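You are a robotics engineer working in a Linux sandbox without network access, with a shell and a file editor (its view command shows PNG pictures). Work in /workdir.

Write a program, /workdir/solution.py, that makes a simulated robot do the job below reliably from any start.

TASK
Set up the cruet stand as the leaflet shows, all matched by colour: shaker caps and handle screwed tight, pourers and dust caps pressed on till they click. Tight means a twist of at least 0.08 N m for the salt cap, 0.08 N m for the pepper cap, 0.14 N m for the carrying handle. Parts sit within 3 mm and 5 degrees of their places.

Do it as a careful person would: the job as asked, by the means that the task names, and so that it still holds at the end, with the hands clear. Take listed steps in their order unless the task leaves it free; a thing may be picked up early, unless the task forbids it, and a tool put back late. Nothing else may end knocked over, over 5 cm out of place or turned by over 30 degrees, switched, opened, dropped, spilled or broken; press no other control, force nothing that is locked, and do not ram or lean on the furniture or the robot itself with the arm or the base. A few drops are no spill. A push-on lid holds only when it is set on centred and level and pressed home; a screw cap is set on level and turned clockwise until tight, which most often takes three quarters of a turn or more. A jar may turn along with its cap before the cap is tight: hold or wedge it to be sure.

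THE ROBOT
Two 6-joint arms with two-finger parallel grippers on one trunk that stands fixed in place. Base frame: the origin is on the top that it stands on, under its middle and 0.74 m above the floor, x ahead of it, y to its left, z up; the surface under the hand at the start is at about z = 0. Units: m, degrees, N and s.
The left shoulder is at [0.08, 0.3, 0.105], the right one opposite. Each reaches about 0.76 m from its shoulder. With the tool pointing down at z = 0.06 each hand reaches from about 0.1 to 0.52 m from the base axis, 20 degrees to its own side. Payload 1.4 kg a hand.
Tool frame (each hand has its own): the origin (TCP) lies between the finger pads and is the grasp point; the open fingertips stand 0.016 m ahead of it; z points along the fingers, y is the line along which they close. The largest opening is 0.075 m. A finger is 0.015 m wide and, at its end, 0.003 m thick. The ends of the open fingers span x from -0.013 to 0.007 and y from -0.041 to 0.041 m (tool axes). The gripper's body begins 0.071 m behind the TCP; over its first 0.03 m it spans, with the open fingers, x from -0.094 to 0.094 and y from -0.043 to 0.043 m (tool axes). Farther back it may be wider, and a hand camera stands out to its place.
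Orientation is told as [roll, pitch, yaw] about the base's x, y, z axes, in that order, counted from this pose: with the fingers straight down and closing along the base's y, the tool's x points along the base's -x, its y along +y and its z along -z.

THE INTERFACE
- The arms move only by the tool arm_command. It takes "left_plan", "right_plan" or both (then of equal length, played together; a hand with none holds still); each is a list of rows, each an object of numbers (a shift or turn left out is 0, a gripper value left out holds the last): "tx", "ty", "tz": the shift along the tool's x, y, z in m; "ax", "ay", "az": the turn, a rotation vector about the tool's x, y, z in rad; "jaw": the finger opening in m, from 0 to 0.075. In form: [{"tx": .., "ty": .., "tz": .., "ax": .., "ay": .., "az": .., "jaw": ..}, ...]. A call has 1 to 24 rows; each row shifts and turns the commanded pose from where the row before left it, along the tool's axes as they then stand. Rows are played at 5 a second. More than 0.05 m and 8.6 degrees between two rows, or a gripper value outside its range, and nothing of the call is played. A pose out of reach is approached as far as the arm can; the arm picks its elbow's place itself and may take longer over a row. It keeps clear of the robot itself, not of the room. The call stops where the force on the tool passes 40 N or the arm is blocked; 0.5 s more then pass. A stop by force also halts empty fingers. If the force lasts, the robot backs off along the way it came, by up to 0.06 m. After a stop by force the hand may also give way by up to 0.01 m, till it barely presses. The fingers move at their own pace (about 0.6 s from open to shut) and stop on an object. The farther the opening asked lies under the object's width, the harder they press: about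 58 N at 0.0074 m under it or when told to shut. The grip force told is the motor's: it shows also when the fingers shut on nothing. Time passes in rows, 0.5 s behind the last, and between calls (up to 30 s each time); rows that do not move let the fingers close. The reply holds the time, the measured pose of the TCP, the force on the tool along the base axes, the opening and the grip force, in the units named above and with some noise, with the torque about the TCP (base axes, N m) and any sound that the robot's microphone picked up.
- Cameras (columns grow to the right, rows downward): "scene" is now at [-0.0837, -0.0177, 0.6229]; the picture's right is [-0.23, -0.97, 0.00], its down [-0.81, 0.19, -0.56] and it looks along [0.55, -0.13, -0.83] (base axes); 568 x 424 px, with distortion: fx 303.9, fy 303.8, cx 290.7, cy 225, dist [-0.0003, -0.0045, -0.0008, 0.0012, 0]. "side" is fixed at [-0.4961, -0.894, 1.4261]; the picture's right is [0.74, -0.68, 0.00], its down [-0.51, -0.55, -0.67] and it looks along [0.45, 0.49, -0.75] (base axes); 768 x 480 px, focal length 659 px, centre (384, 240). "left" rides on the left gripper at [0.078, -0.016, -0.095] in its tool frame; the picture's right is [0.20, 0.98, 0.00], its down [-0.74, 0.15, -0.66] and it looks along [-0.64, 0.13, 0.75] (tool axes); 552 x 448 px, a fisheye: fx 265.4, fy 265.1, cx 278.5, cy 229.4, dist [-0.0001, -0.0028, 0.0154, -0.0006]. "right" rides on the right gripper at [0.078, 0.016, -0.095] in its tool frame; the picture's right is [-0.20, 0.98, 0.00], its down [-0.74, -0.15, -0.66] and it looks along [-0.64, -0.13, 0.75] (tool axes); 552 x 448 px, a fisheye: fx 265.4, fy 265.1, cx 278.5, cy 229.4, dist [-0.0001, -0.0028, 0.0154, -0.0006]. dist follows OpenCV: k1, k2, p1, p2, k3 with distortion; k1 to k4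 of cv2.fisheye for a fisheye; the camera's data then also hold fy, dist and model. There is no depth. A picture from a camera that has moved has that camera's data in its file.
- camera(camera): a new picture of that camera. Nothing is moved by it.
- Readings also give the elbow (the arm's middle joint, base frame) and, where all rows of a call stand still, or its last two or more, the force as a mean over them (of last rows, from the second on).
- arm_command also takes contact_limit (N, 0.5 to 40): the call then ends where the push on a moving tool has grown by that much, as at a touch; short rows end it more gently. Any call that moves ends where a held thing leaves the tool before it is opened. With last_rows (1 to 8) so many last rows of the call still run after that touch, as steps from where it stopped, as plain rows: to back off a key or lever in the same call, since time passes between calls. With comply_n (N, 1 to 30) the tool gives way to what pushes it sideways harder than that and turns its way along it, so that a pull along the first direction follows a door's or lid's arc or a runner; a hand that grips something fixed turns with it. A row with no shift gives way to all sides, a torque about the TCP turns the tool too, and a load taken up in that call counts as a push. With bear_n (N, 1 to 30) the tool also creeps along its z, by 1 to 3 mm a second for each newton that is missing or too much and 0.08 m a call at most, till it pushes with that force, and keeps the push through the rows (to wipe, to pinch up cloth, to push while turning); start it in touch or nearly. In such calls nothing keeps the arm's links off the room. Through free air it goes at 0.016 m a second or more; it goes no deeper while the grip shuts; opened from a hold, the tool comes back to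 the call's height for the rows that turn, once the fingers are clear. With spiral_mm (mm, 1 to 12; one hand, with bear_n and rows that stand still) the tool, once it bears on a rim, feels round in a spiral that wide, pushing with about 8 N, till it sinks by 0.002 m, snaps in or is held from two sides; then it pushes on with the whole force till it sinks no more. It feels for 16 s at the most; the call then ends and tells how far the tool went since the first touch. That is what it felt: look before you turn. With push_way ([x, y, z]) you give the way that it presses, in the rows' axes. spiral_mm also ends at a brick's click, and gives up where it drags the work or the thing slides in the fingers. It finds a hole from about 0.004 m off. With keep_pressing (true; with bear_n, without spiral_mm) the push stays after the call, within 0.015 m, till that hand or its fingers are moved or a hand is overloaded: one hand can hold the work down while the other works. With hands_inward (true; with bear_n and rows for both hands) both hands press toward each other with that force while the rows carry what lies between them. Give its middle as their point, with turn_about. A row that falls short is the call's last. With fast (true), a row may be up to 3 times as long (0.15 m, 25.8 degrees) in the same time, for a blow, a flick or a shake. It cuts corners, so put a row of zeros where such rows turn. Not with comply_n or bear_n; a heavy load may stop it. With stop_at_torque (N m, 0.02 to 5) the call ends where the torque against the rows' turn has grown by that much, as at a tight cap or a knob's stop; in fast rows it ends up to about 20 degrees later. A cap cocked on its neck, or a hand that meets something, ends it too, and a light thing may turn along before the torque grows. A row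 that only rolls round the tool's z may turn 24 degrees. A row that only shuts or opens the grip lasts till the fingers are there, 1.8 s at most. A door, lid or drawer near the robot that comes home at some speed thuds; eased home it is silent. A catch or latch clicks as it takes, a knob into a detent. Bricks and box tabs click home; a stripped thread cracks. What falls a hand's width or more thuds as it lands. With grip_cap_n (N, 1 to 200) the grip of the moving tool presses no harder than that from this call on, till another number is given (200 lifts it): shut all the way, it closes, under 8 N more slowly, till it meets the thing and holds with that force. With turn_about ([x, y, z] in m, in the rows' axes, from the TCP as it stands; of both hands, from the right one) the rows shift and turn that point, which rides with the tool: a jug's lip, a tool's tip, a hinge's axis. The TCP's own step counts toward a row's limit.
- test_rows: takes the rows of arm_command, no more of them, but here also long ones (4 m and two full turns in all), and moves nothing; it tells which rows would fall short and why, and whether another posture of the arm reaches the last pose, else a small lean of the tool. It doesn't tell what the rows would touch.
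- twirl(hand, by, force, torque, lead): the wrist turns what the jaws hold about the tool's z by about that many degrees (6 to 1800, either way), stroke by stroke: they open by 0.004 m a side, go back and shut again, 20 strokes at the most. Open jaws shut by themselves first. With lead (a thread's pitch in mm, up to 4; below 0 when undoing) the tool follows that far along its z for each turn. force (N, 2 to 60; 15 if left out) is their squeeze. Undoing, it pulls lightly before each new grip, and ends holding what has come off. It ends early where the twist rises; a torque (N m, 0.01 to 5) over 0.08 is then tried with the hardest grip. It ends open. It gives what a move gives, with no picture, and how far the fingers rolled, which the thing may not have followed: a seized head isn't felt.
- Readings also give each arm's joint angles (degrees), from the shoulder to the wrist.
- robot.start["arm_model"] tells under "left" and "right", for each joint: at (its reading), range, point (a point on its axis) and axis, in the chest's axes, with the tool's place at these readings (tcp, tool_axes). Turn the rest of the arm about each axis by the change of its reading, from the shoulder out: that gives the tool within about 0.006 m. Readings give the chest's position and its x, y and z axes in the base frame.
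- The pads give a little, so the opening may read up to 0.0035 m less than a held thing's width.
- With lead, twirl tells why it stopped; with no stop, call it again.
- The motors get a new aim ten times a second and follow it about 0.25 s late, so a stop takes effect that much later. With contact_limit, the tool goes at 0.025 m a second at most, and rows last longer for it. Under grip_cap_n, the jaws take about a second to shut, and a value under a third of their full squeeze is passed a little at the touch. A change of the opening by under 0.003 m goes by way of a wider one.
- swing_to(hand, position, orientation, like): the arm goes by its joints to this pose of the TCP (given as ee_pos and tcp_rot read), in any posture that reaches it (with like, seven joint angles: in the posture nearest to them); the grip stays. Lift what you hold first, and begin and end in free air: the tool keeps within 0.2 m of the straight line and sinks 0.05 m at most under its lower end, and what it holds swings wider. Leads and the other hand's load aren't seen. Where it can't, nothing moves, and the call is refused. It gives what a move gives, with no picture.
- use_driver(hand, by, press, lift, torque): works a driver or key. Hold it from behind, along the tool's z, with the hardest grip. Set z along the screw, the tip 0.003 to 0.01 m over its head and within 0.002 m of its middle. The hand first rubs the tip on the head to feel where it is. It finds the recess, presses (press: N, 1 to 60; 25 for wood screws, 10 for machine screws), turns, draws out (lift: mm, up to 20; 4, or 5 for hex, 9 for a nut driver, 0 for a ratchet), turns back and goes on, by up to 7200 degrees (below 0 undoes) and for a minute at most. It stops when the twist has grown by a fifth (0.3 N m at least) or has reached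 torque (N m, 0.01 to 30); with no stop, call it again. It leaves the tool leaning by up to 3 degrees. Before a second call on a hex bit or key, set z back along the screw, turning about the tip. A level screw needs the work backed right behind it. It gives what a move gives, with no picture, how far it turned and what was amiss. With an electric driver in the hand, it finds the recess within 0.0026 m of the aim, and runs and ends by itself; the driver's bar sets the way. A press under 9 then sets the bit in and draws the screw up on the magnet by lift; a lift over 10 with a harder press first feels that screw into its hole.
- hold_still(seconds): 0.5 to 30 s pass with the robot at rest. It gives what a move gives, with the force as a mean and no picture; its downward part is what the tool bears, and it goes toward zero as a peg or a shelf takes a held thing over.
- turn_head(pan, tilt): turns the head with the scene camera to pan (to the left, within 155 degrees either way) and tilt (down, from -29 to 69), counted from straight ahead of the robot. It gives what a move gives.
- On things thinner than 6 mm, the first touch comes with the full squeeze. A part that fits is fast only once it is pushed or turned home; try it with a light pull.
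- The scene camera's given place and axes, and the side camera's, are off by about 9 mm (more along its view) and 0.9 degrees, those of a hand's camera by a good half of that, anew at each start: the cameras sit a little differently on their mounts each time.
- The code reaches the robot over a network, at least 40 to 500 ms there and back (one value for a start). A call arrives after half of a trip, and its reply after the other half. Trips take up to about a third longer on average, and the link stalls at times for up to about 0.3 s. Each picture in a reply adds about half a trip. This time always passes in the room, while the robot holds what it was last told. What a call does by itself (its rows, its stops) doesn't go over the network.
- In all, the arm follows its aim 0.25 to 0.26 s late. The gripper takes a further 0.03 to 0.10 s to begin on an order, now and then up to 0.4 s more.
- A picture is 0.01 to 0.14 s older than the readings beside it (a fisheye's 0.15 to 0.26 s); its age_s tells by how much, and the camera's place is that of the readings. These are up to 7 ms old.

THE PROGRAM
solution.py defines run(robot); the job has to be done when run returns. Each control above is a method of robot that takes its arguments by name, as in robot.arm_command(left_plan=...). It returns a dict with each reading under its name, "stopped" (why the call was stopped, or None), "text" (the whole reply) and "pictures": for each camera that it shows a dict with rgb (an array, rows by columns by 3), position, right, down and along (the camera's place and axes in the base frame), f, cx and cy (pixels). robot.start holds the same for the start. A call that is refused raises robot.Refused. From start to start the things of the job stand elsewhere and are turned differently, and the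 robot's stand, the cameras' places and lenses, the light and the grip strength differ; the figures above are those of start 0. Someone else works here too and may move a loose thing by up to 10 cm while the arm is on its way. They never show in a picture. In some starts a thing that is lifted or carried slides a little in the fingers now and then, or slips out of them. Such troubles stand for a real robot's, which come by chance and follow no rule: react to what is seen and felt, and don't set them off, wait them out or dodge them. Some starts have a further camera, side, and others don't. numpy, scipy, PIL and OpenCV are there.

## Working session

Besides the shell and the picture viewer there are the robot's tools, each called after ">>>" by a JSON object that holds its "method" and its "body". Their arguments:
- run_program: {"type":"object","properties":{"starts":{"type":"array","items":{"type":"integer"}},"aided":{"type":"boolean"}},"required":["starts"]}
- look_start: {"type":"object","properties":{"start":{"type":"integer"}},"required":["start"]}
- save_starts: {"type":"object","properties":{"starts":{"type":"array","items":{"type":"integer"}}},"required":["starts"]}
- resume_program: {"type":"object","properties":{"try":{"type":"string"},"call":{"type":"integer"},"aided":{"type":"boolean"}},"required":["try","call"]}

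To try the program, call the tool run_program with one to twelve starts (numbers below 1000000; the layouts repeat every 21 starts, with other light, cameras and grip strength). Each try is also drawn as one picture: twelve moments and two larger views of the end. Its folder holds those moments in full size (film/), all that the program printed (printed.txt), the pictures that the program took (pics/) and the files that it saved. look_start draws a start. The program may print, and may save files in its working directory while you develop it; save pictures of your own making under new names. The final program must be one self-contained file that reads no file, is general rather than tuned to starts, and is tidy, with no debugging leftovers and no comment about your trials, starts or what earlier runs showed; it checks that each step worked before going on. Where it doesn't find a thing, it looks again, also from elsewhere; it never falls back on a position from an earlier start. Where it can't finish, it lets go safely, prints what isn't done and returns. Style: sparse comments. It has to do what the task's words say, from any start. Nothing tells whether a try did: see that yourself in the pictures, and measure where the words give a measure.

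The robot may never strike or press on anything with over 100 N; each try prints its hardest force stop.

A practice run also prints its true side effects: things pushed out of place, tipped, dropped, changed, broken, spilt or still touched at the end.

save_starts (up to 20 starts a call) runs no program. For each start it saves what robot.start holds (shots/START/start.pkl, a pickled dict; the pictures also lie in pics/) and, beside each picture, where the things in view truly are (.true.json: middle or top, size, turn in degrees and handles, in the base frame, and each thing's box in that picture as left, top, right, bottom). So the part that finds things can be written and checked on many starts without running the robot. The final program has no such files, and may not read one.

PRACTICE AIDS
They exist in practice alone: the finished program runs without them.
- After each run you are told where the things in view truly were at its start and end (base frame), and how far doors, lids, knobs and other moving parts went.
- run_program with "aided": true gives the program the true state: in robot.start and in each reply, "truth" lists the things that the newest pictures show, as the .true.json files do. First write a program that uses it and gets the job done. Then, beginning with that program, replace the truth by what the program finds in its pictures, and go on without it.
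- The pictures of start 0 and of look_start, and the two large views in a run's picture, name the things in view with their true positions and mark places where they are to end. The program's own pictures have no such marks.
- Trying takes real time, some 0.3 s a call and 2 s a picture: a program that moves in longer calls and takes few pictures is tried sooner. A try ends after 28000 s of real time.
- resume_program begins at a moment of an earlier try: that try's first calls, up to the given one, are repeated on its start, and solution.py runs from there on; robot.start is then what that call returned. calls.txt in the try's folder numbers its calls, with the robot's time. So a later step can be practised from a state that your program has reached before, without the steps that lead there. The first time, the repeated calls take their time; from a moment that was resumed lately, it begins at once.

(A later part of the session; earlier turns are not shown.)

```bash
cd /workdir; ls; wc -l src/*.py; cat build.sh; ls tools
```

```text
build.sh
old
out
pics
runs
shots
solution.py
src
start0
tools
   203 src/arm.py
   319 src/belief.py
   289 src/bench.py
   110 src/dev.py
   275 src/find.py
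   166 src/geo.py
   378 src/job.py
    14 src/main.py
    90 src/parts.py
   126 src/plan.py
    90 src/things.py
   214 src/vision.py
    33 src/x0.py
   166 src/x1.py
    26 src/x2.py
    23 src/x3.py
    30 src/x4.py
    52 src/x5.py
    36 src/x6.py
  2640 total
#!/bin/sh
cd /workdir/src && for f in "$@"; do cat $f.py; done > /workdir/solution.py
a1.py
a2.py
aa.py
aa2.py
b1.py
b2.py
b3.py
b4.py
b5.py
b6.py
c1.py
c2.py
c3.py
c4.py
c5.py
c6.py
c7.py
c8.py
cam.py
col.py
crop.py
d1.py
dr.py
drift.py
e
e1.py
e2.py
ed.py
f1.py
f1.sh
f2.py
f3.py
f4.py
f4.sh
f5.py
f6.py
fake.py
fitlib.py
g1.py
g2.py
g3.py
g4.py
g5.py
g6.py
jq.py
kin.py
lay.py
lib.py
m.py
mv.py
ov.py
p1.py
prof1.py
r0.py
replay.py
shape.py
sheet.py
t.sh
tr.sh
u.py
w1.py
```

```bash
cd /workdir; cat src/geo.py src/vision.py
```

```text
import time

import cv2
import numpy as np
from scipy.sparse.csgraph import dijkstra
from scipy.spatial import ConvexHull

DOWN = np.diag([-1.0, 1.0, -1.0])
UP = np.array([0.0, 0.0, 1.0])
norm = np.linalg.norm


# ---- Geometry

def vec(*a):
    return np.array(a, float)


def unit(v):
    return v / (norm(v, axis=-1, keepdims=True) + 1e-12)


def wrap(a, period=360.0):
    return (a + period / 2) % period - period / 2


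def expm(w):
    return cv2.Rodrigues(np.asarray(w, float).reshape(3, 1))[0]


def logm(R):
    v = vec(R[2, 1] - R[1, 2], R[0, 2] - R[2, 0], R[1, 0] - R[0, 1]) / 2
    s, c = norm(v), (np.trace(R) - 1) / 2
    if s < 1e-6 and c < 0:
        return cv2.Rodrigues(np.array(R))[0].ravel()
    return v * (np.arctan2(s, c) / s if s > 1e-9 else 1.0)


def turn(axis, rad):
    R = np.zeros(np.shape(rad) + (3, 3))
    i, j = (axis + 1) % 3, (axis + 2) % 3
    R[..., axis, axis] = 1
    R[..., i, i] = R[..., j, j] = np.cos(rad)
    R[..., j, i], R[..., i, j] = np.sin(rad), -np.sin(rad)
    return R


def rotx(deg):
    return turn(0, np.radians(deg))


def roty(deg):
    return turn(1, np.radians(deg))


def rotz(deg):
    return turn(2, np.radians(deg))


def pose(p=(0, 0, 0), R=np.eye(3)):
    T = np.zeros(np.broadcast_shapes(np.shape(p)[:-1], np.shape(R)[:-2]) + (4, 4))
    T[..., :3, :3], T[..., :3, 3], T[..., 3, 3] = R, p, 1
    return T


def twist(x):
    return pose(x[:3], expm(x[3:6]))


def inv(T):
    R = np.swapaxes(T[..., :3, :3], -1, -2)
    return pose(-(R @ T[..., :3, 3:])[..., 0], R)


def apply(T, P):
    moved = np.asarray(P, float) @ np.swapaxes(T[..., :3, :3], -1, -2)
    return moved + (T[..., None, :3, 3] if np.ndim(P) > 1 else T[..., :3, 3])


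def raised(T, dz):
    return pose(np.multiply.outer(dz, UP)) @ T


def between(A, B, s):
    return pose(A[:3, 3] + s * (B[:3, 3] - A[:3, 3]), A[:3, :3] @ expm(s * logm(A[:3, :3].T @ B[:3, :3])))


def gap(A, B):
    """Distance in m and angle in degrees between two poses."""
    return norm(A[:3, 3] - B[:3, 3]), np.degrees(norm(logm(A[:3, :3].T @ B[:3, :3])))


def tilt_of(T):
    return np.degrees(np.arccos(np.clip(T[..., 2, 2], -1, 1)))


def yaw_of(T):
    return np.degrees(np.arctan2(T[..., 1, 0] - T[..., 0, 1], T[..., 0, 0] + T[..., 1, 1]))


def square_up(M):
    u, _, v = np.linalg.svd(M)
    return u @ v


def tool_pose(p, yaw, lean):
    """Tool heading along yaw, its fingers leaning that far ahead from straight down."""
    return pose(p, rotz(yaw) @ roty(-np.asarray(lean)) @ DOWN)


class Chain:
    """Kinematics of one arm; all methods also take stacks of postures or poses."""

    AXES = (2, 1, 1, 1, 0, 2)

    def __init__(self, model, chest):
        real = [0, 1, 3, 4, 5, 6]
        points, axes = apply(chest, np.array(model['point'])[real]), np.array(model['axis'])[real] @ chest[:3, :3].T
        tool = chest @ pose(model['tcp'], square_up(np.array(model['tool_axes']).T))
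        wrist = points[4] + axes[4] * (axes[4] @ (points[5] - points[4]))
        self.foot = vec(*points[0, :2], points[1, 2])
        self.offset = norm(points[1] - self.foot)
        self.lengths = norm(np.diff([*points[1:4], wrist], axis=0), axis=1)
        self.steps = [self.foot, vec(self.offset, 0, 0), *np.outer(self.lengths, UP), np.zeros(3)]
        self.tip = -apply(inv(tool), wrist)
        self.limits = np.zeros((2, 6))
        q = self.ik(tool)[0]
        signs = np.sign(np.sum(self.frames(q)[2] * axes, 1))
        self.limits = np.sort(q + signs * np.radians(np.array(model['range']).T - model['at'])[:, real], 0)
        self.limits[0, 2] = np.radians(20)

    def frames(self, q):
        R, p, points, axes = np.eye(3), np.zeros(q.shape[:-1] + (3,)), [], []
        for k, axis in enumerate(self.AXES):
            p = p + R @ self.steps[k]
            R = R @ turn(axis, q[..., k])
            points.append(p)
            axes.append(R[..., axis])
        return pose(p + R @ self.tip, R), np.stack(points, -2), np.stack(axes, -2)

    def fk(self, q):
        return self.frames(q)[0]

    def jacobian(self, q, at):
        _, points, axes = self.frames(q)
        return np.vstack([np.cross(axes, at - points).T, axes.T])

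    def margin(self, q):
        return np.degrees(np.minimum(q - self.limits[0], self.limits[1] - q).min(-1))

    def limited(self, q):
        return np.clip(q, self.limits[0] + 0.008, self.limits[1] - 0.008)

    def ik(self, T):
        """Joint angles for T and their least margin in degrees, which is below 0 out of reach."""
        upper, fore, last = self.lengths
        w = T[..., :3, 3] - T[..., :3, :3] @ self.tip - self.foot
        pan = np.arctan2(w[..., 1], w[..., 0])
        M = turn(2, -pan) @ T[..., :3, :3]
        pitch = np.arctan2(M[..., 0, 2], M[..., 2, 2]) % (2 * np.pi)
        r, z = np.hypot(w[..., 0], w[..., 1]) - self.offset - last * np.sin(pitch), w[..., 2] - last * np.cos(pitch)
        elbow = np.arccos(np.clip((r * r + z * z - upper ** 2 - fore ** 2) / (2 * upper * fore), -1, 1))
        shoulder = np.arctan2(r, z) - np.arctan2(fore * np.sin(elbow), upper + fore * np.cos(elbow))
        side, roll = -np.arcsin(np.clip(M[..., 1, 2], -1, 1)), np.arctan2(M[..., 1, 0], M[..., 1, 1])
        q = np.stack([pan, shoulder, elbow, pitch - shoulder - elbow, side, roll], -1)
        return q, self.margin(q)


# ---- Pictures and outlines

GREEN, RED, BLUE, DARK, WOOD, WHITE, METAL, PLAIN = range(8)


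def ramp(x, a, b):
    return np.clip((x - a) / (b - a), 0, 1)


def blur(image, sigma):
    return cv2.GaussianBlur(image, (0, 0), sigma)


class Picture:
    def __init__(self, data):
        self.rgb = blur(np.ascontiguousarray(data['rgb'][:, :, :3]).astype(np.float32), 0.7)
        self.size = vec(self.rgb.shape[1], self.rgb.shape[0])
        self.focal = vec(data['f'], data.get('fy', data['f']))
        self.centre = vec(data['cx'], data['cy']) - 0.5
        self.dist = np.r_[data.get('dist', []), np.zeros(5)][:5]
        self.fisheye = data.get('model') == 'fisheye'
        self.given = pose(data['position'], square_up(np.array([data['right'], data['down'], data['along']]).T))
        self.maps, self.tensors, self.fan = {}, {}, None

    def project(self, P):
        x, y, z, d = P[..., 0], P[..., 1], P[..., 2], self.dist
        if self.fisheye:
            r = np.hypot(x, y) + 1e-12
            t = np.arctan2(r, z)
            s = np.minimum(t * t, 2.0)
            k = t * (1 + s * (d[0] + s * (d[1] + s * (d[2] + s * d[3])))) / r
            a, b = x * k, y * k
        else:
            z = np.maximum(z, 1e-4)
            x, y = x / z, y / z
            s = np.minimum(x * x + y * y, 4.0)
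            k = 1 + s * (d[0] + s * (d[1] + s * d[4]))
            a = x * k + 2 * d[2] * x * y + d[3] * (s + 2 * x * x)
            b = y * k + d[2] * (s + 2 * y * y) + 2 * d[3] * x * y
        return np.stack([a, b], -1) * self.focal + self.centre

    def rays(self, uv):
        goal = (np.asarray(uv, float) - self.centre) / self.focal
        m = goal.copy()
        for _ in range(6):
            r = norm(m, axis=-1, keepdims=True) + 1e-12
            P = np.concatenate([m * np.sin(r) / r, np.cos(r)] if self.fisheye else [m, np.ones_like(r)], -1)
            m = m + goal - (self.project(P) - self.centre) / self.focal
        return unit(P)

    def all_rays(self):
        if self.fan is None:
            self.fan = self.rays(np.stack(np.meshgrid(*[np.arange(0, n, 2) for n in self.size]), -1))
        return self.fan

    def covers(self, uv, margin=4):
        inside = np.all((uv > margin) & (uv < self.size - 1 - margin), -1)
        return inside & (norm(uv - self.centre, axis=-1) < 1.06 * self.focal[0] - margin) if self.fisheye else inside

    def sample(self, uv, image):
        at = uv.reshape(len(uv), -1, 2).astype(np.float32)
        out = cv2.remap(image, at, None, cv2.INTER_LINEAR, borderMode=cv2.BORDER_REPLICATE)
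        return out.reshape(uv.shape[:-1] + image.shape[2:])

    def colour(self, which):
        """How much each pixel looks like that colour, from 0 to 1."""
        if not self.maps:
            r, g, b = cv2.split(np.log(self.rgb + 8))
            hue, cold, light = 1.5 * g - r - 0.5 * b, b - r, np.maximum(np.maximum(r, g), b)
            light = light - np.percentile(light[::4, ::4], 80)
            green, red, blue = ramp(hue, 0.06, 0.22), ramp(-hue, 0.14, 0.32), ramp(cold, -0.62, -0.25)
            grey = (1 - green) * (1 - red) * ramp(cold, 0.25, 0.0)
            dark = grey * ramp(light + 0.5 * np.clip(-cold - 0.3, 0, 0.6), -0.25, -0.65)
            blue *= (1 - green) * np.maximum(ramp(light + 0.6 * np.clip(-cold - 0.1, 0, 1), -0.1, -0.5), ramp(cold, -0.1, 0.15))
            self.maps = {GREEN: green, RED: red, BLUE: np.maximum(blue, 0.7 * dark), DARK: dark,
                         WHITE: grey * ramp(cold, -0.62, -0.42) * ramp(light, -0.7, -0.3),
                         WOOD: grey * ramp(cold, -0.45, -0.6) * ramp(light, -1.0, -0.6)}
        return self.maps[which]

    def texture(self, sigma):
        if sigma not in self.tensors:
            x, y = [cv2.Sobel(self.rgb, cv2.CV_32F, *d) / 8 / np.sqrt(self.rgb.mean(2, keepdims=True) / 100 + 0.25) for d in ((1, 0), (0, 1))]
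            t = cv2.merge([np.mean(a * b, 2) for a, b in ((x, x), (x, y), (y, y))])
            self.tensors[sigma] = blur(t / (t[..., :1] + t[..., 2:] + 16), sigma)
        return self.tensors[sigma]

    def grain(self, uv, n, sigma=0.7):
        """How strongly the picture changes across each normal and along it, from 0 to 1."""
        t = self.sample(uv, self.texture(sigma))
        across = t[..., 0] * n[..., 0] ** 2 + 2 * t[..., 1] * n[..., 0] * n[..., 1] + t[..., 2] * n[..., 1] ** 2
        return across, t[..., 0] + t[..., 2] - across

    def gradient(self, uv, n, reach):
        """Colour gradient along each normal, in half-pixel steps from -reach to reach."""
        s = np.arange(-2 * reach - 1, 2 * reach + 2) / 2
        line = uv[:, None] + n[:, None] * s[None, :, None]
        along = np.stack([n[:, 1], -n[:, 0]], -1)[:, None]
        c = sum(self.sample(line + k * along, self.rgb) for k in (-1, 0, 1)) / 3
        g = (c[:, 2:] - c[:, :-2]) / np.sqrt(c[:, 1:-1].mean(-1, keepdims=True) / 100 + 0.25)
        return s[1:-1], np.sqrt(np.mean(g * g, -1))

    def edges(self, uv, n, reach):
        """Offsets and strengths (0 to 1) of the strongest edges along each normal."""
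        s, g = self.gradient(uv, n, reach)
        a, b, c = g[:, :-2], g[:, 1:-1], g[:, 2:]
        strength = np.where((b > a) & (b >= c), b * b / (b * b + 25), 0)
        offset = s[1:-1] + 0.25 * (a - c) / np.minimum(a - 2 * b + c, -1e-6)
        best = np.argsort(-strength, 1)[:, :4]
        return np.take_along_axis(offset, best, 1), np.take_along_axis(strength, best, 1)


def circle(r, z, at=(0, 0), n=24):
    a = np.arange(n) * 2 * np.pi / n
    return np.c_[at[0] + r * np.cos(a), at[1] + r * np.sin(a), np.full(n, z)]


def rectangle(hx, hy, z, at=(0, 0), corner=0.0):
    return np.array([[at[0] + sx * (hx - corner) + corner * np.cos(a), at[1] + sy * (hy - corner) + corner * np.sin(a), z]
                     for k, (sx, sy) in enumerate(((1, 1), (-1, 1), (-1, -1), (1, -1)))
                     for a in np.radians(90 * k + np.linspace(0, 90, 4 if corner else 1))])


class Shape:
    """Convex solids that give outlines, hide what lies behind them and stand in the way. Built in mm."""

    def __init__(self):
        self.solids, self.blocks, self.low, self.high = [], [], np.inf, -np.inf
        self.edges, self.corners = np.zeros((0, 15)), np.zeros((0, 3))

    def solid(self, *rings, colour=PLAIN, weight=1.0, crease=0.0, keep=None):
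        P = np.vstack(rings) / 1000
        hull = ConvexHull(P)
        self.solids.append((np.unique(hull.equations.round(7), axis=0), P.mean(0), norm(P - P.mean(0), axis=1).max()))
        self.corners = np.vstack([self.corners, P[hull.vertices]])
        self.middle = (self.corners.min(0) + self.corners.max(0)) / 2
        self.radius = norm(self.corners - self.middle, axis=1).max()
        rows = []
        for i, face in enumerate(hull.simplices):
            for k, j in enumerate(hull.neighbors[i]):
                a, b, ends = hull.equations[i, :3], hull.equations[j, :3], (P[face[k - 1]], P[face[k - 2]])
                if i < j and a @ b < 0.99999 and weight and (keep is None or keep(*ends)):
                    rows.append(np.r_[ends[0], ends[1], a, b, weight, crease * (a @ b < 0.75), colour])
        self.edges = np.vstack([self.edges] + rows)
        return self

    def block(self, low, high, is_round=False):
        self.blocks.append((np.add(low, high) / 2000, np.subtract(high, low) / 2000, is_round))
        self.low, self.high = np.minimum(self.low, np.divide(low, 1000)), np.maximum(self.high, np.divide(high, 1000))
        return self

    def box(self, low, high, **look):
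        middle, half = np.add(low, high) / 2, np.subtract(high, low) / 2
        return self.block(low, high).solid(*[rectangle(*half[:2], z, middle) for z in (low[2], high[2])], **look)

    def round(self, r0, r1, z0, z1, at=(0, 0), **look):
        r = max(r0, r1)
        self.block((at[0] - r, at[1] - r, z0), (at[0] + r, at[1] + r, z1), True)
        return self.solid(circle(r0, z0, at), circle(r1, z1, at), **look)

    def lines(self, P, facing=UP, weight=1.0):
        rows = [np.r_[a, b, facing, facing, 0, weight, PLAIN] for a, b in zip(P / 1000, np.roll(P, -1, 0) / 1000)]
        self.edges = np.vstack([self.edges] + rows)
        return self

    def outline(self, eye, step):
        """Points on the edges that show from eye: place, direction, outward normal if any, weight and colour."""
        E = self.edges
        view = unit(eye - (E[:, :3] + E[:, 3:6]) / 2)
        f1, f2 = np.sum(view * E[:, 6:9], 1), np.sum(view * E[:, 9:12], 1)
        w = np.where(f1 * f2 < 0, E[:, 12], np.where(np.minimum(f1, f2) > 0.12, E[:, 13], 0))
        E, view, rim, w = E[w > 0], view[w > 0], (f1 * f2 < 0)[w > 0], w[w > 0]
        d = E[:, 3:6] - E[:, :3]
        across = np.cross(d, view)
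        length = norm(across, axis=1)
        sign = np.where(np.sum(across * (E[:, 6:9] + E[:, 9:12]), 1) < 0, -1.0, 1.0)[:, None]
        ends = np.cumsum(length)
        s = np.arange(step / 2, length.sum(), step)
        i = np.minimum(np.searchsorted(ends, s), len(ends) - 1)
        P = E[i, 3:6] - d[i] * ((ends[i] - s) / length[i])[:, None]
        shown = ~self.hides(eye, P, -0.00025)
        P, i = P[shown], i[shown]
        outward = (unit(across) * sign * rim[:, None])[i]
        free = rim[i] & ~self.hides(eye, eye + 3 * (P + 0.001 * outward - eye))
        return P, unit(d * sign)[i], outward, w[i], np.where(free, E[i, 14], PLAIN).astype(int)

    def hides(self, eye, P, grow=0.0):
        hidden = np.zeros(len(P), bool)
        some = np.flatnonzero(passes(eye, P, self.middle[None], self.radius + abs(grow)))
        for planes, middle, radius in self.solids if len(some) else ():
            near = some[passes(eye, P[some], middle[None], radius + abs(grow)) & ~hidden[some]]
            if len(near):
                rate = (P[near] - eye) @ planes[:, :3].T
                t = (grow - planes[:, :3] @ eye - planes[:, 3]) / np.where(np.abs(rate) < 1e-12, 1e-12, rate)
                enter = np.maximum(np.where(rate < 0, t, -np.inf).max(1), 0)
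                hidden[near] = enter < np.minimum(np.where(rate >= 0, t, np.inf).min(1), 1)
        return hidden

    def distance(self, P):
        least = np.inf
        for middle, half, is_round in self.blocks:
            d = np.abs(P - middle)
            d = np.stack([np.hypot(d[:, 0], d[:, 1]), d[:, 2]], 1) - half[1:] if is_round else d - half
            least = np.minimum(least, norm(np.maximum(d, 0), axis=1) + np.minimum(d.max(1), 0))
        return least


def passes(eye, P, centres, radii):
    """Whether the line from eye to each point runs through any of the balls."""
    D, C = P - eye, centres - eye
    along, length = D @ C.T, np.sum(D * D, 1)[:, None]
    t = np.clip(along / (length + 1e-12), 0, 1)
    return np.any(np.sum(C * C, 1) - 2 * t * along + t * t * length < radii ** 2, 1)
```

```bash
cd /workdir; cat src/parts.py src/belief.py
```

```text
# ---- Shapes of the things and the robot, in mm

BOARD_TOP = 0.012
BASE_TOP = 0.028
POCKETS = {'cruet': (36, 58, 23.7), 'shaker': (-40, 58, 19.8)}
HOLDERS = ((56.5, 285), (56.5, -285), (-120, -362))
BASE_ON_BOARD = pose((0.04, 0, BOARD_TOP))
FINGER = ((15, 6.2, -6, 2.7, 0.1), (-11.8, 6.5, -28.7, 7.3, 0.7), (-28, 6.5, -43.4, 14, 2),
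          (-52, 6.5, -66.9, 24, 3.2), (-62, 7, -90, 25, 3.2))


def board_shape():
    s = Shape().box((-165, -430, 0), (165, 430, 12), weight=0.15).box((153, -430, 12), (165, 430, 37), weight=0)
    for at in HOLDERS:
        s.round(16, 12.5, 12, 29, at, weight=0)
    return s.block((228, -310, 0), (420, 290, 270))


def base_shape():
    s = Shape().box((-75, -100, 0), (75, 100, 28), weight=0.6, crease=0.8).round(3.3, 3.3, 28, 40, weight=0)
    s.edges[(s.edges[:, 2] == BASE_TOP) & (s.edges[:, 5] == BASE_TOP), 14] = WHITE
    for x, y, half in POCKETS.values():
        s.lines(rectangle(half, half, 28, (x, y))).lines(rectangle(half, half, 28, (x, -y)))
    return s


def bottle_shape(colour, half, corner, body, shoulder, top, neck, mouth):
    s = Shape().block((-half, -half, 0), (half, half, (body + shoulder) / 2))
    s.solid(rectangle(half, half, 0, corner=corner), rectangle(half, half, body, corner=corner), circle(neck, shoulder), colour=colour)
    return s.round(neck, neck, shoulder, top, colour=colour, crease=0.7).lines(circle(mouth, top), weight=0.7)


def cruet_shape(colour):
    return bottle_shape(colour, 23, 6.5, 85.5, 100, 118, 12.65, 8.45)


def shaker_shape(colour):
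    return bottle_shape(colour, 18.8, 5, 47.6, 57.6, 70, 13.1, 10)


def cap_shape(colour):
    return Shape().round(17.4, 17.4, 0, 16, colour=colour, crease=0.5)


def dust_cap_shape(colour):
    return Shape().round(7.15, 7.15, 0, 20.5, colour=colour, crease=0.3)


def pourer_shape(colour):
    s = Shape().round(6.9, 9, 0, 14, colour=DARK).round(12.9, 12.9, 14, 25.8, colour=colour, crease=0.5)
    return s.round(5.35, 5.35, 25.8, 40.7, colour=colour, crease=0.5).round(3.3, 3.3, 40.7, 54, weight=0.7)


def handle_shape(colour):
    s = Shape().round(9.7, 9.7, 0, 18.5, colour=colour, crease=0.5).round(3.9, 3.9, 18.5, 151, colour=colour)
    tube = [apply(pose((0, 0, 176), roty(a)) @ pose((0, 0, 23), roty(90)), circle(2.9, 0, n=8)) for a in range(0, 361, 20)]
    for a, b in zip(tube, tube[1:]):
        way = unit(b.mean(0) - a.mean(0))
        s.solid(a, b, colour=colour, keep=lambda p, q: abs(unit(p - q) @ way) > 0.95)
    return s.block((-26, -26, 153), (26, 26, 202), True)


def finger_shape(side):
    s = Shape()
    levels = [np.array([[x, side * y, z] for x, y in ((front, inner), (front, outer), (back, inner), (back, inner + 3))])
              for z, front, back, outer, inner in FINGER]
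    for k in range(4):
        s.solid(levels[k], levels[k + 1], colour=DARK, weight=k < 3, keep=lambda p, q: abs(p[2] - q[2]) > 1e-4 or p[2] > 0)
    return s.solid(*[rectangle(50, 14, z, (-41, side * 13)) for z in (-55, -84)], weight=0)


def finger_balls():
    """Rows of x, y, z and radius that fill one finger, counted from its pad."""
    balls = []
    for z in (13.7, 9, 4, -2, -8, -15, -23, -32, -42, -52, -66):
        front, back, outer = [np.interp(-z, [-level[0] for level in FINGER], [level[k] for level in FINGER]) for k in (1, 2, 3)]
        r = outer / 2
        balls += [(x, r, z, r) for x in np.linspace(front - r, back + r, 3 + int((front - back) / (2.2 * r + 5)))]
    return np.array(balls) / 1000


FINGER_BALLS = finger_balls()
PALM = Shape().box((-96, -50, -100), (14, 50, -57), weight=0).round(32, 32, -190, -100, (-44, 0), weight=0)
PALM_BALLS = np.array([(x, y, -77, 19) for x in (-78, -54, -29, -4) for y in (-31, 0, 31)]
                      + [(-44, 0, z, 34) for z in (-105, -135, -166)] + [(-80, 0, -100, 22)]) / 1000
MAST = Shape().block((-75, -55, 0), (35, 55, 700), True).round(55, 50, 0, 40, weight=0)
FOOTING = Shape().block((-14, -84, -150), (14, 84, -60))
PEDESTAL = Shape().block((-55, -55, -105), (55, 55, 45), True).box((-42, -105, -105), (42, 105, -99), weight=0)


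# ---- What is known of the arms, the cameras and the things

def skew(v):
    return np.cross(np.eye(3), v)


def spread(shift, height, tilt, yaw):
    """Standard deviations of a pose, from mm and degrees."""
    return np.r_[vec(shift, shift, height) / 1000, np.radians([tilt, tilt, yaw])]


class Body:
    """A shape with an uncertain pose, which may ride on an arm or on another body."""

    def __init__(self, belief, shape=None, name=''):
        self.belief, self.shape, self.name = belief, shape, name
        self.local, self.carrier = None, None
        self.girth = shape and np.prod(np.ptp(shape.corners, axis=0) / 2) ** (1 / 3)
        self.span = belief.enrol(self, np.zeros(6))

    def known(self):
        return self.local is not None and (not isinstance(self.carrier, Body) or self.carrier.known())

    def pose(self):
        return self.local if self.carrier is None else self.carrier.pose() @ self.local

    def motion(self, at):
        """How a point riding on the body shifts, and how the body turns, with each unknown."""
        if self.carrier is None:
            G, R = np.zeros((6, len(self.belief.cov))), np.eye(3)
        else:
            G, R = self.carrier.motion(at), self.carrier.pose()[:3, :3]
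        G[:, self.span] += np.block([[R, skew(self.pose()[:3, 3] - at) @ R], [0 * R, R]])
        return G

    def nudge(self, d):
        if self.local is not None:
            self.local = pose(self.local[:3, 3] + d[:3], expm(d[3:]) @ self.local[:3, :3])

    def put(self, T, sigma, carrier=None):
        self.carrier, self.local = carrier, T if carrier is None else inv(carrier.pose()) @ T
        self.belief.cov[self.span] = self.belief.cov[:, self.span] = 0
        self.loosen(sigma)

    def loosen(self, sigma):
        self.belief.cov[self.span, self.span] += np.diag(np.square(sigma))

    def centre(self):
        return apply(self.pose(), self.shape.middle)

    def rides_on(self, other):
        return self.carrier is other or isinstance(self.carrier, Body) and self.carrier.rides_on(other)


class Linkage:
    """An arm as it truly stands: its readings plus errors that the pictures bring to light."""

    WANDER = np.radians([0.12, 0.12, 0.12, 0.2, 0.2, 0.25])
    MIDDLE = np.radians([0, 10, 100, 50, 0, 0])

    def __init__(self, belief, chain, q):
        self.belief, self.chain, self.q, self.errors = belief, chain, q, np.zeros(24)
        offsets, gains, sag = [1, 1, 1, 2.5, 2.5, 3], [0.4, 0.4, 0.4, 0.6, 0.6, 0.6], [0, 1.5, 1.5, 4, 4, 4]
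        self.span = belief.enrol(self, np.r_[np.radians(offsets + gains + sag), self.WANDER])
        self.cached = None

    def basis(self, q):
        T, points, axes = self.chain.frames(q)
        lever = np.cross(axes, apply(T, vec(-0.035, 0, -0.1)) - points)[:, 2]
        return np.hstack([np.eye(6), np.diag(q - self.MIDDLE), np.diag(lever), np.eye(6)])

    def error(self, q):
        return self.basis(q) @ self.errors

    def state(self):
        if self.cached is None:
            basis = self.basis(self.q)
            q = self.q + basis @ self.errors
            self.cached = (q, basis) + self.chain.frames(q)
        return self.cached

    def posture(self):
        return self.state()[0]

    def pose(self):
        return self.state()[2]

    def motion(self, at):
        _, basis, _, points, axes = self.state()
        G = np.zeros((6, len(self.belief.cov)))
        G[:, self.span] = np.vstack([np.cross(axes, at - points).T, axes.T]) @ basis
        return G

    def nudge(self, d):
        self.errors, self.cached = self.errors + d, None

    def loosen(self, sigma):
        span = slice(self.span.start, self.span.start + 6)
        self.belief.cov[span, span] += np.eye(6) * sigma[3] ** 2

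    def moved_to(self, q):
        step = np.degrees(np.abs(q - self.q))
        kept = np.exp(-step / 25 - step.sum() / 400 - 0.1 * ramp(step, 0.15, 0.8))
        span, cov = slice(self.span.stop - 6, self.span.stop), self.belief.cov
        cov[span] *= kept[:, None]
        cov[:, span] *= kept
        cov[span, span] += np.diag(self.WANDER ** 2 * (1 - kept ** 2))
        self.errors = np.r_[self.errors[:18], self.errors[18:] * kept]
        self.q, self.cached = q, None


class View:
    """A picture with its camera and the parts of the robot that stood in the way."""

    def __init__(self, picture, camera, shapes, balls):
        self.picture, self.camera, self.slack = picture, camera, 0.12
        eye = camera.pose()
        self.shapes, self.balls = [(s, inv(eye) @ T) for s, T in shapes], np.c_[apply(inv(eye), balls[:, :3]), balls[:, 3]]

    def pose(self):
        return self.camera.pose() if self.camera else self.anchor.pose() @ self.local

    def motion(self, at):
        return (self.camera or self.anchor).motion(at)

    def freeze(self, anchor):
        self.anchor, self.local, self.camera, self.slack = anchor, inv(anchor.pose()) @ self.pose(), None, 0.8

    def shows(self, P, bodies, own=None):
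        """Which of the points lie in the picture with nothing in front of them."""
        T = self.pose()
        Pc = apply(inv(T), P)
        shown = self.picture.covers(self.picture.project(Pc)) & (Pc[:, 2] > 0.01)
        Pc = Pc - 0.002 * unit(Pc)
        shown &= ~passes(np.zeros(3), Pc, self.balls[:, :3], self.balls[:, 3])
        for shape, M, grow in [(*pair, 0.001) for pair in self.shapes] + [(b.shape, inv(T) @ b.pose(), 0) for b in bodies]:
            if shape is not own and shown.any():
                back = inv(M)
                shown[shown] = ~shape.hides(back[:3, 3], apply(back, Pc[shown]), grow)
        return shown


class Sighting:
    """The outline of one shape in one view."""

    def __init__(self, view, shape, T, others, step=2.5):
        self.view, self.shape = view, shape
        eye = apply(inv(T), view.pose()[:3, 3])
        self.scale = view.picture.focal[0] / max(norm(eye - shape.middle), 0.06)
        self.spacing = max(step, shape.radius * self.scale / 30)
        traced = shape.outline(eye, self.spacing / self.scale)
        shown = view.shows(apply(T, traced[0]), others, shape)
        self.P, self.D, self.outward, self.w, self.colours = [a[shown] for a in traced]
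        self.share = self.w.sum() / max(traced[3].sum(), 1e-9)
        self.support = self.filled = self.contrast = 0.0

    def place(self, T):
        picture, M = self.view.picture, inv(self.view.pose()) @ T
        self.uv = picture.project(apply(M, self.P))
        t = unit(picture.project(apply(M, self.P + 1e-4 * self.D)) - self.uv)
        self.n = np.stack([-t[:, 1], t[:, 0]], 1)
        return self

    def slopes(self, T, at):
        """How each point's pixel moves as the shape shifts and turns about at."""
        P, back = apply(T, self.P), inv(self.view.pose())
        G = np.stack([self.view.picture.project(apply(back, P + 1e-5 * e)) - self.uv for e in np.eye(3)], -1) / 1e-5
        return np.concatenate([G, np.cross((P - at)[:, None], G)], -1)

    def colouring(self, shifts, depth=2.0):
        """For each shift in the picture, how much of the shape's colour lies just inside and outside the outline."""
        inside, outside, total = np.zeros(len(shifts)), np.zeros(len(shifts)), 1e-9
        for colour in set(self.colours) - {PLAIN}:
            i = np.flatnonzero(self.colours == colour)
            at, n, picture = self.uv[i, None] + shifts, self.n[i, None], self.view.picture
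            if colour == METAL:
                inner, outer = picture.grain(at, n)
            else:
                inner, outer = [picture.sample(at + d * n, picture.colour(colour)) for d in (-depth, depth)]
            inside += self.w[i] @ inner
            outside += self.w[i] @ outer
            total += self.w[i].sum()
        return inside / total, outside / total

    def judge(self):
        offsets, strengths = self.view.picture.edges(self.uv, self.n, 2)
        self.support = self.w @ (strengths * np.exp(-0.5 * (offsets / 0.9) ** 2)).max(1) / self.w.sum()
        inside, outside = self.colouring(np.zeros((1, 2)))
        self.filled, self.contrast = inside[0], inside[0] - outside[0]
        return self


def grid(reach, step):
    line = np.arange(-int(reach / step), int(reach / step) + 1) * float(step)
    return np.stack(np.meshgrid(line, line), -1).reshape(-1, 2)


class Belief:
    """A Kalman filter over all bodies and linkages, fed with the edges in the pictures."""

    def __init__(self):
        self.cov, self.members = np.zeros((0, 0)), []

    def enrol(self, member, sigma):
        n = len(self.cov)
        self.cov = np.pad(self.cov, (0, len(sigma))) + np.diag(np.r_[np.zeros(n), np.square(sigma)])
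        self.members.append(member)
        return slice(n, n + len(sigma))

    def nudge(self, d):
        for member in self.members:
            member.nudge(d[member.span])

    def save(self):
        return self.cov.copy(), [(m, {k: vars(m)[k] for k in ('local', 'carrier', 'errors', 'cached') if k in vars(m)}) for m in self.members]

    def restore(self, saved):
        self.cov = saved[0].copy()
        for member, values in saved[1]:
            vars(member).update(values)

    def sightings(self, views, bodies, scene):
        found = []
        for view in views:
            for body in bodies:
                s = Sighting(view, body.shape, body.pose(), [b for b in scene if b is not body])
                if len(s.P) >= 8 and s.share > 0.1:
                    s.body = body
                    found.append(s.place(body.pose()))
        return found

    def linearise(self, s):
        T = s.body.pose()
        at = apply(T, s.P.mean(0))
        return s.place(T).slopes(T, at), s.body.motion(at) - s.view.motion(at)

    def catch(self, sightings):
        """Slide the outlines onto their colours, all in one consistent way, so that the fit to the edges starts near enough."""
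        beams = [(0.0, np.zeros(len(self.cov)), self.cov)]
        for s in sorted(sightings, key=lambda s: -np.sum(s.colours != PLAIN) * s.share):
            A, G = self.linearise(s)
            G, slack = A.mean(0) @ G, np.eye(2) * (s.view.slack ** 2 + 0.3)
            sigma = np.sqrt(np.linalg.eigvalsh(G @ self.cov @ G.T + slack)[1])
            if sigma < 1.6 or np.sum(s.colours != PLAIN) < 6:
                continue
            shifts = grid(min(3.5 * sigma, 90), np.clip(sigma / 6, 1, 1.5 if METAL in s.colours else 4))
            inside, outside = s.colouring(shifts, np.clip(sigma / 3, 1.5, max(1.5, s.scale * s.shape.radius / 6)))
            weight = min(np.sum(s.colours != PLAIN), 40) * s.share ** 0.5
            grown = list(beams)
            for value, total, cov in beams:
                back, misses = np.linalg.inv(G @ cov @ G.T + slack + np.eye(2) * (1 + sigma / 12) ** 2), shifts - G @ total
                score = weight * (inside - outside - 0.15) - 0.5 * np.sum(misses @ back * misses, 1)
                gain = cov @ G.T @ back
                for _ in range(2):
                    i = score.argmax()
                    grown.append((value + score[i], total + gain @ misses[i], cov - gain @ (G @ cov)))
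                    score[norm(shifts - shifts[i], axis=1) < max(6, sigma)] = -1e9
            beams = sorted(grown, key=lambda beam: -beam[0])[:4]
        self.nudge(beams[0][1])
        return beams[0][1]

    def fit(self, sightings, total, reaches):
        """Iterated update on the edges; returns the whole change of the unknowns and their new covariance."""
        n = len(self.cov)
        for reach in reaches:
            terms = []
            for s in sightings:
                A, G = self.linearise(s)
                J = np.c_[np.einsum('ij,ijk->ik', s.n, A), s.n, np.sum(s.outward ** 2, 1)]
                loose = np.hypot(vec(s.view.slack, s.view.slack, 0.3), 0.00012 * s.scale)
                terms.append((J, G, np.diag(np.r_[np.zeros(6), loose ** -2]), s.w, *s.view.picture.edges(s.uv, s.n, reach)))
            guesses = np.zeros((len(terms), 9))
            for width in np.geomspace(reach / 2, max(0.7, reach / 5), 3):
                H, b, kept = np.zeros((n, n)), np.zeros(n), []
                for (J, G, slack, w, offsets, strengths), y in zip(terms, guesses):
                    score = strengths * np.exp(-0.5 * ((offsets - (J @ y)[:, None]) / width) ** 2)
                    chosen = np.take_along_axis(offsets, score.argmax(1)[:, None], 1)[:, 0]
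                    weighted = J.T * (w * score.max(1) / width ** 2)
                    h, g = weighted @ J + slack, weighted @ chosen
                    own = np.linalg.solve(h[6:, 6:], np.c_[h[6:, :6], g[6:]])
                    reduced = np.c_[h[:6, :6], g[:6]] - h[:6, 6:] @ own
                    H += G.T @ reduced[:, :6] @ G
                    b += G.T @ reduced[:, 6]
                    kept.append(own)
                cov = np.linalg.solve(np.eye(n) + self.cov @ H, self.cov)
                step = cov @ (b + H @ total) - total
                for k, (term, own) in enumerate(zip(terms, kept)):
                    y = term[1] @ step
                    guesses[k] = np.r_[y, own[:, 6] - own[:, :6] @ y]
            self.nudge(step)
            total = total + step
        return total, (cov + cov.T) / 2

    def align(self, views, bodies, scene):
        """Bring the estimate in line with the views; returns every sighting, judged."""
        total = self.catch(self.sightings(views, bodies, scene))
        sightings = self.sightings(views, bodies, scene)
        if not sightings:
            return []
        total = self.fit(sightings, total, (6, 4))[0]
        sightings = [s.judge() for s in self.sightings(views, bodies, scene)]
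        trusted = [s for s in sightings if plausible(s)]
        if trusted:
            self.cov = self.fit(trusted, total, (3, 2))[1]
        else:
            self.nudge(-total)
        return [s.place(s.body.pose()).judge() for s in sightings]


def plausible(s):
    coloured = np.sum(s.colours < WHITE) >= 6
    return s.support > 0.3 and s.filled > 0.3 if coloured else s.support > 0.22


def quality(sightings):
    weights = [min(s.w.sum(), 60) for s in sightings]
    return np.dot(weights, [s.support for s in sightings]) / (sum(weights) + 3)
```

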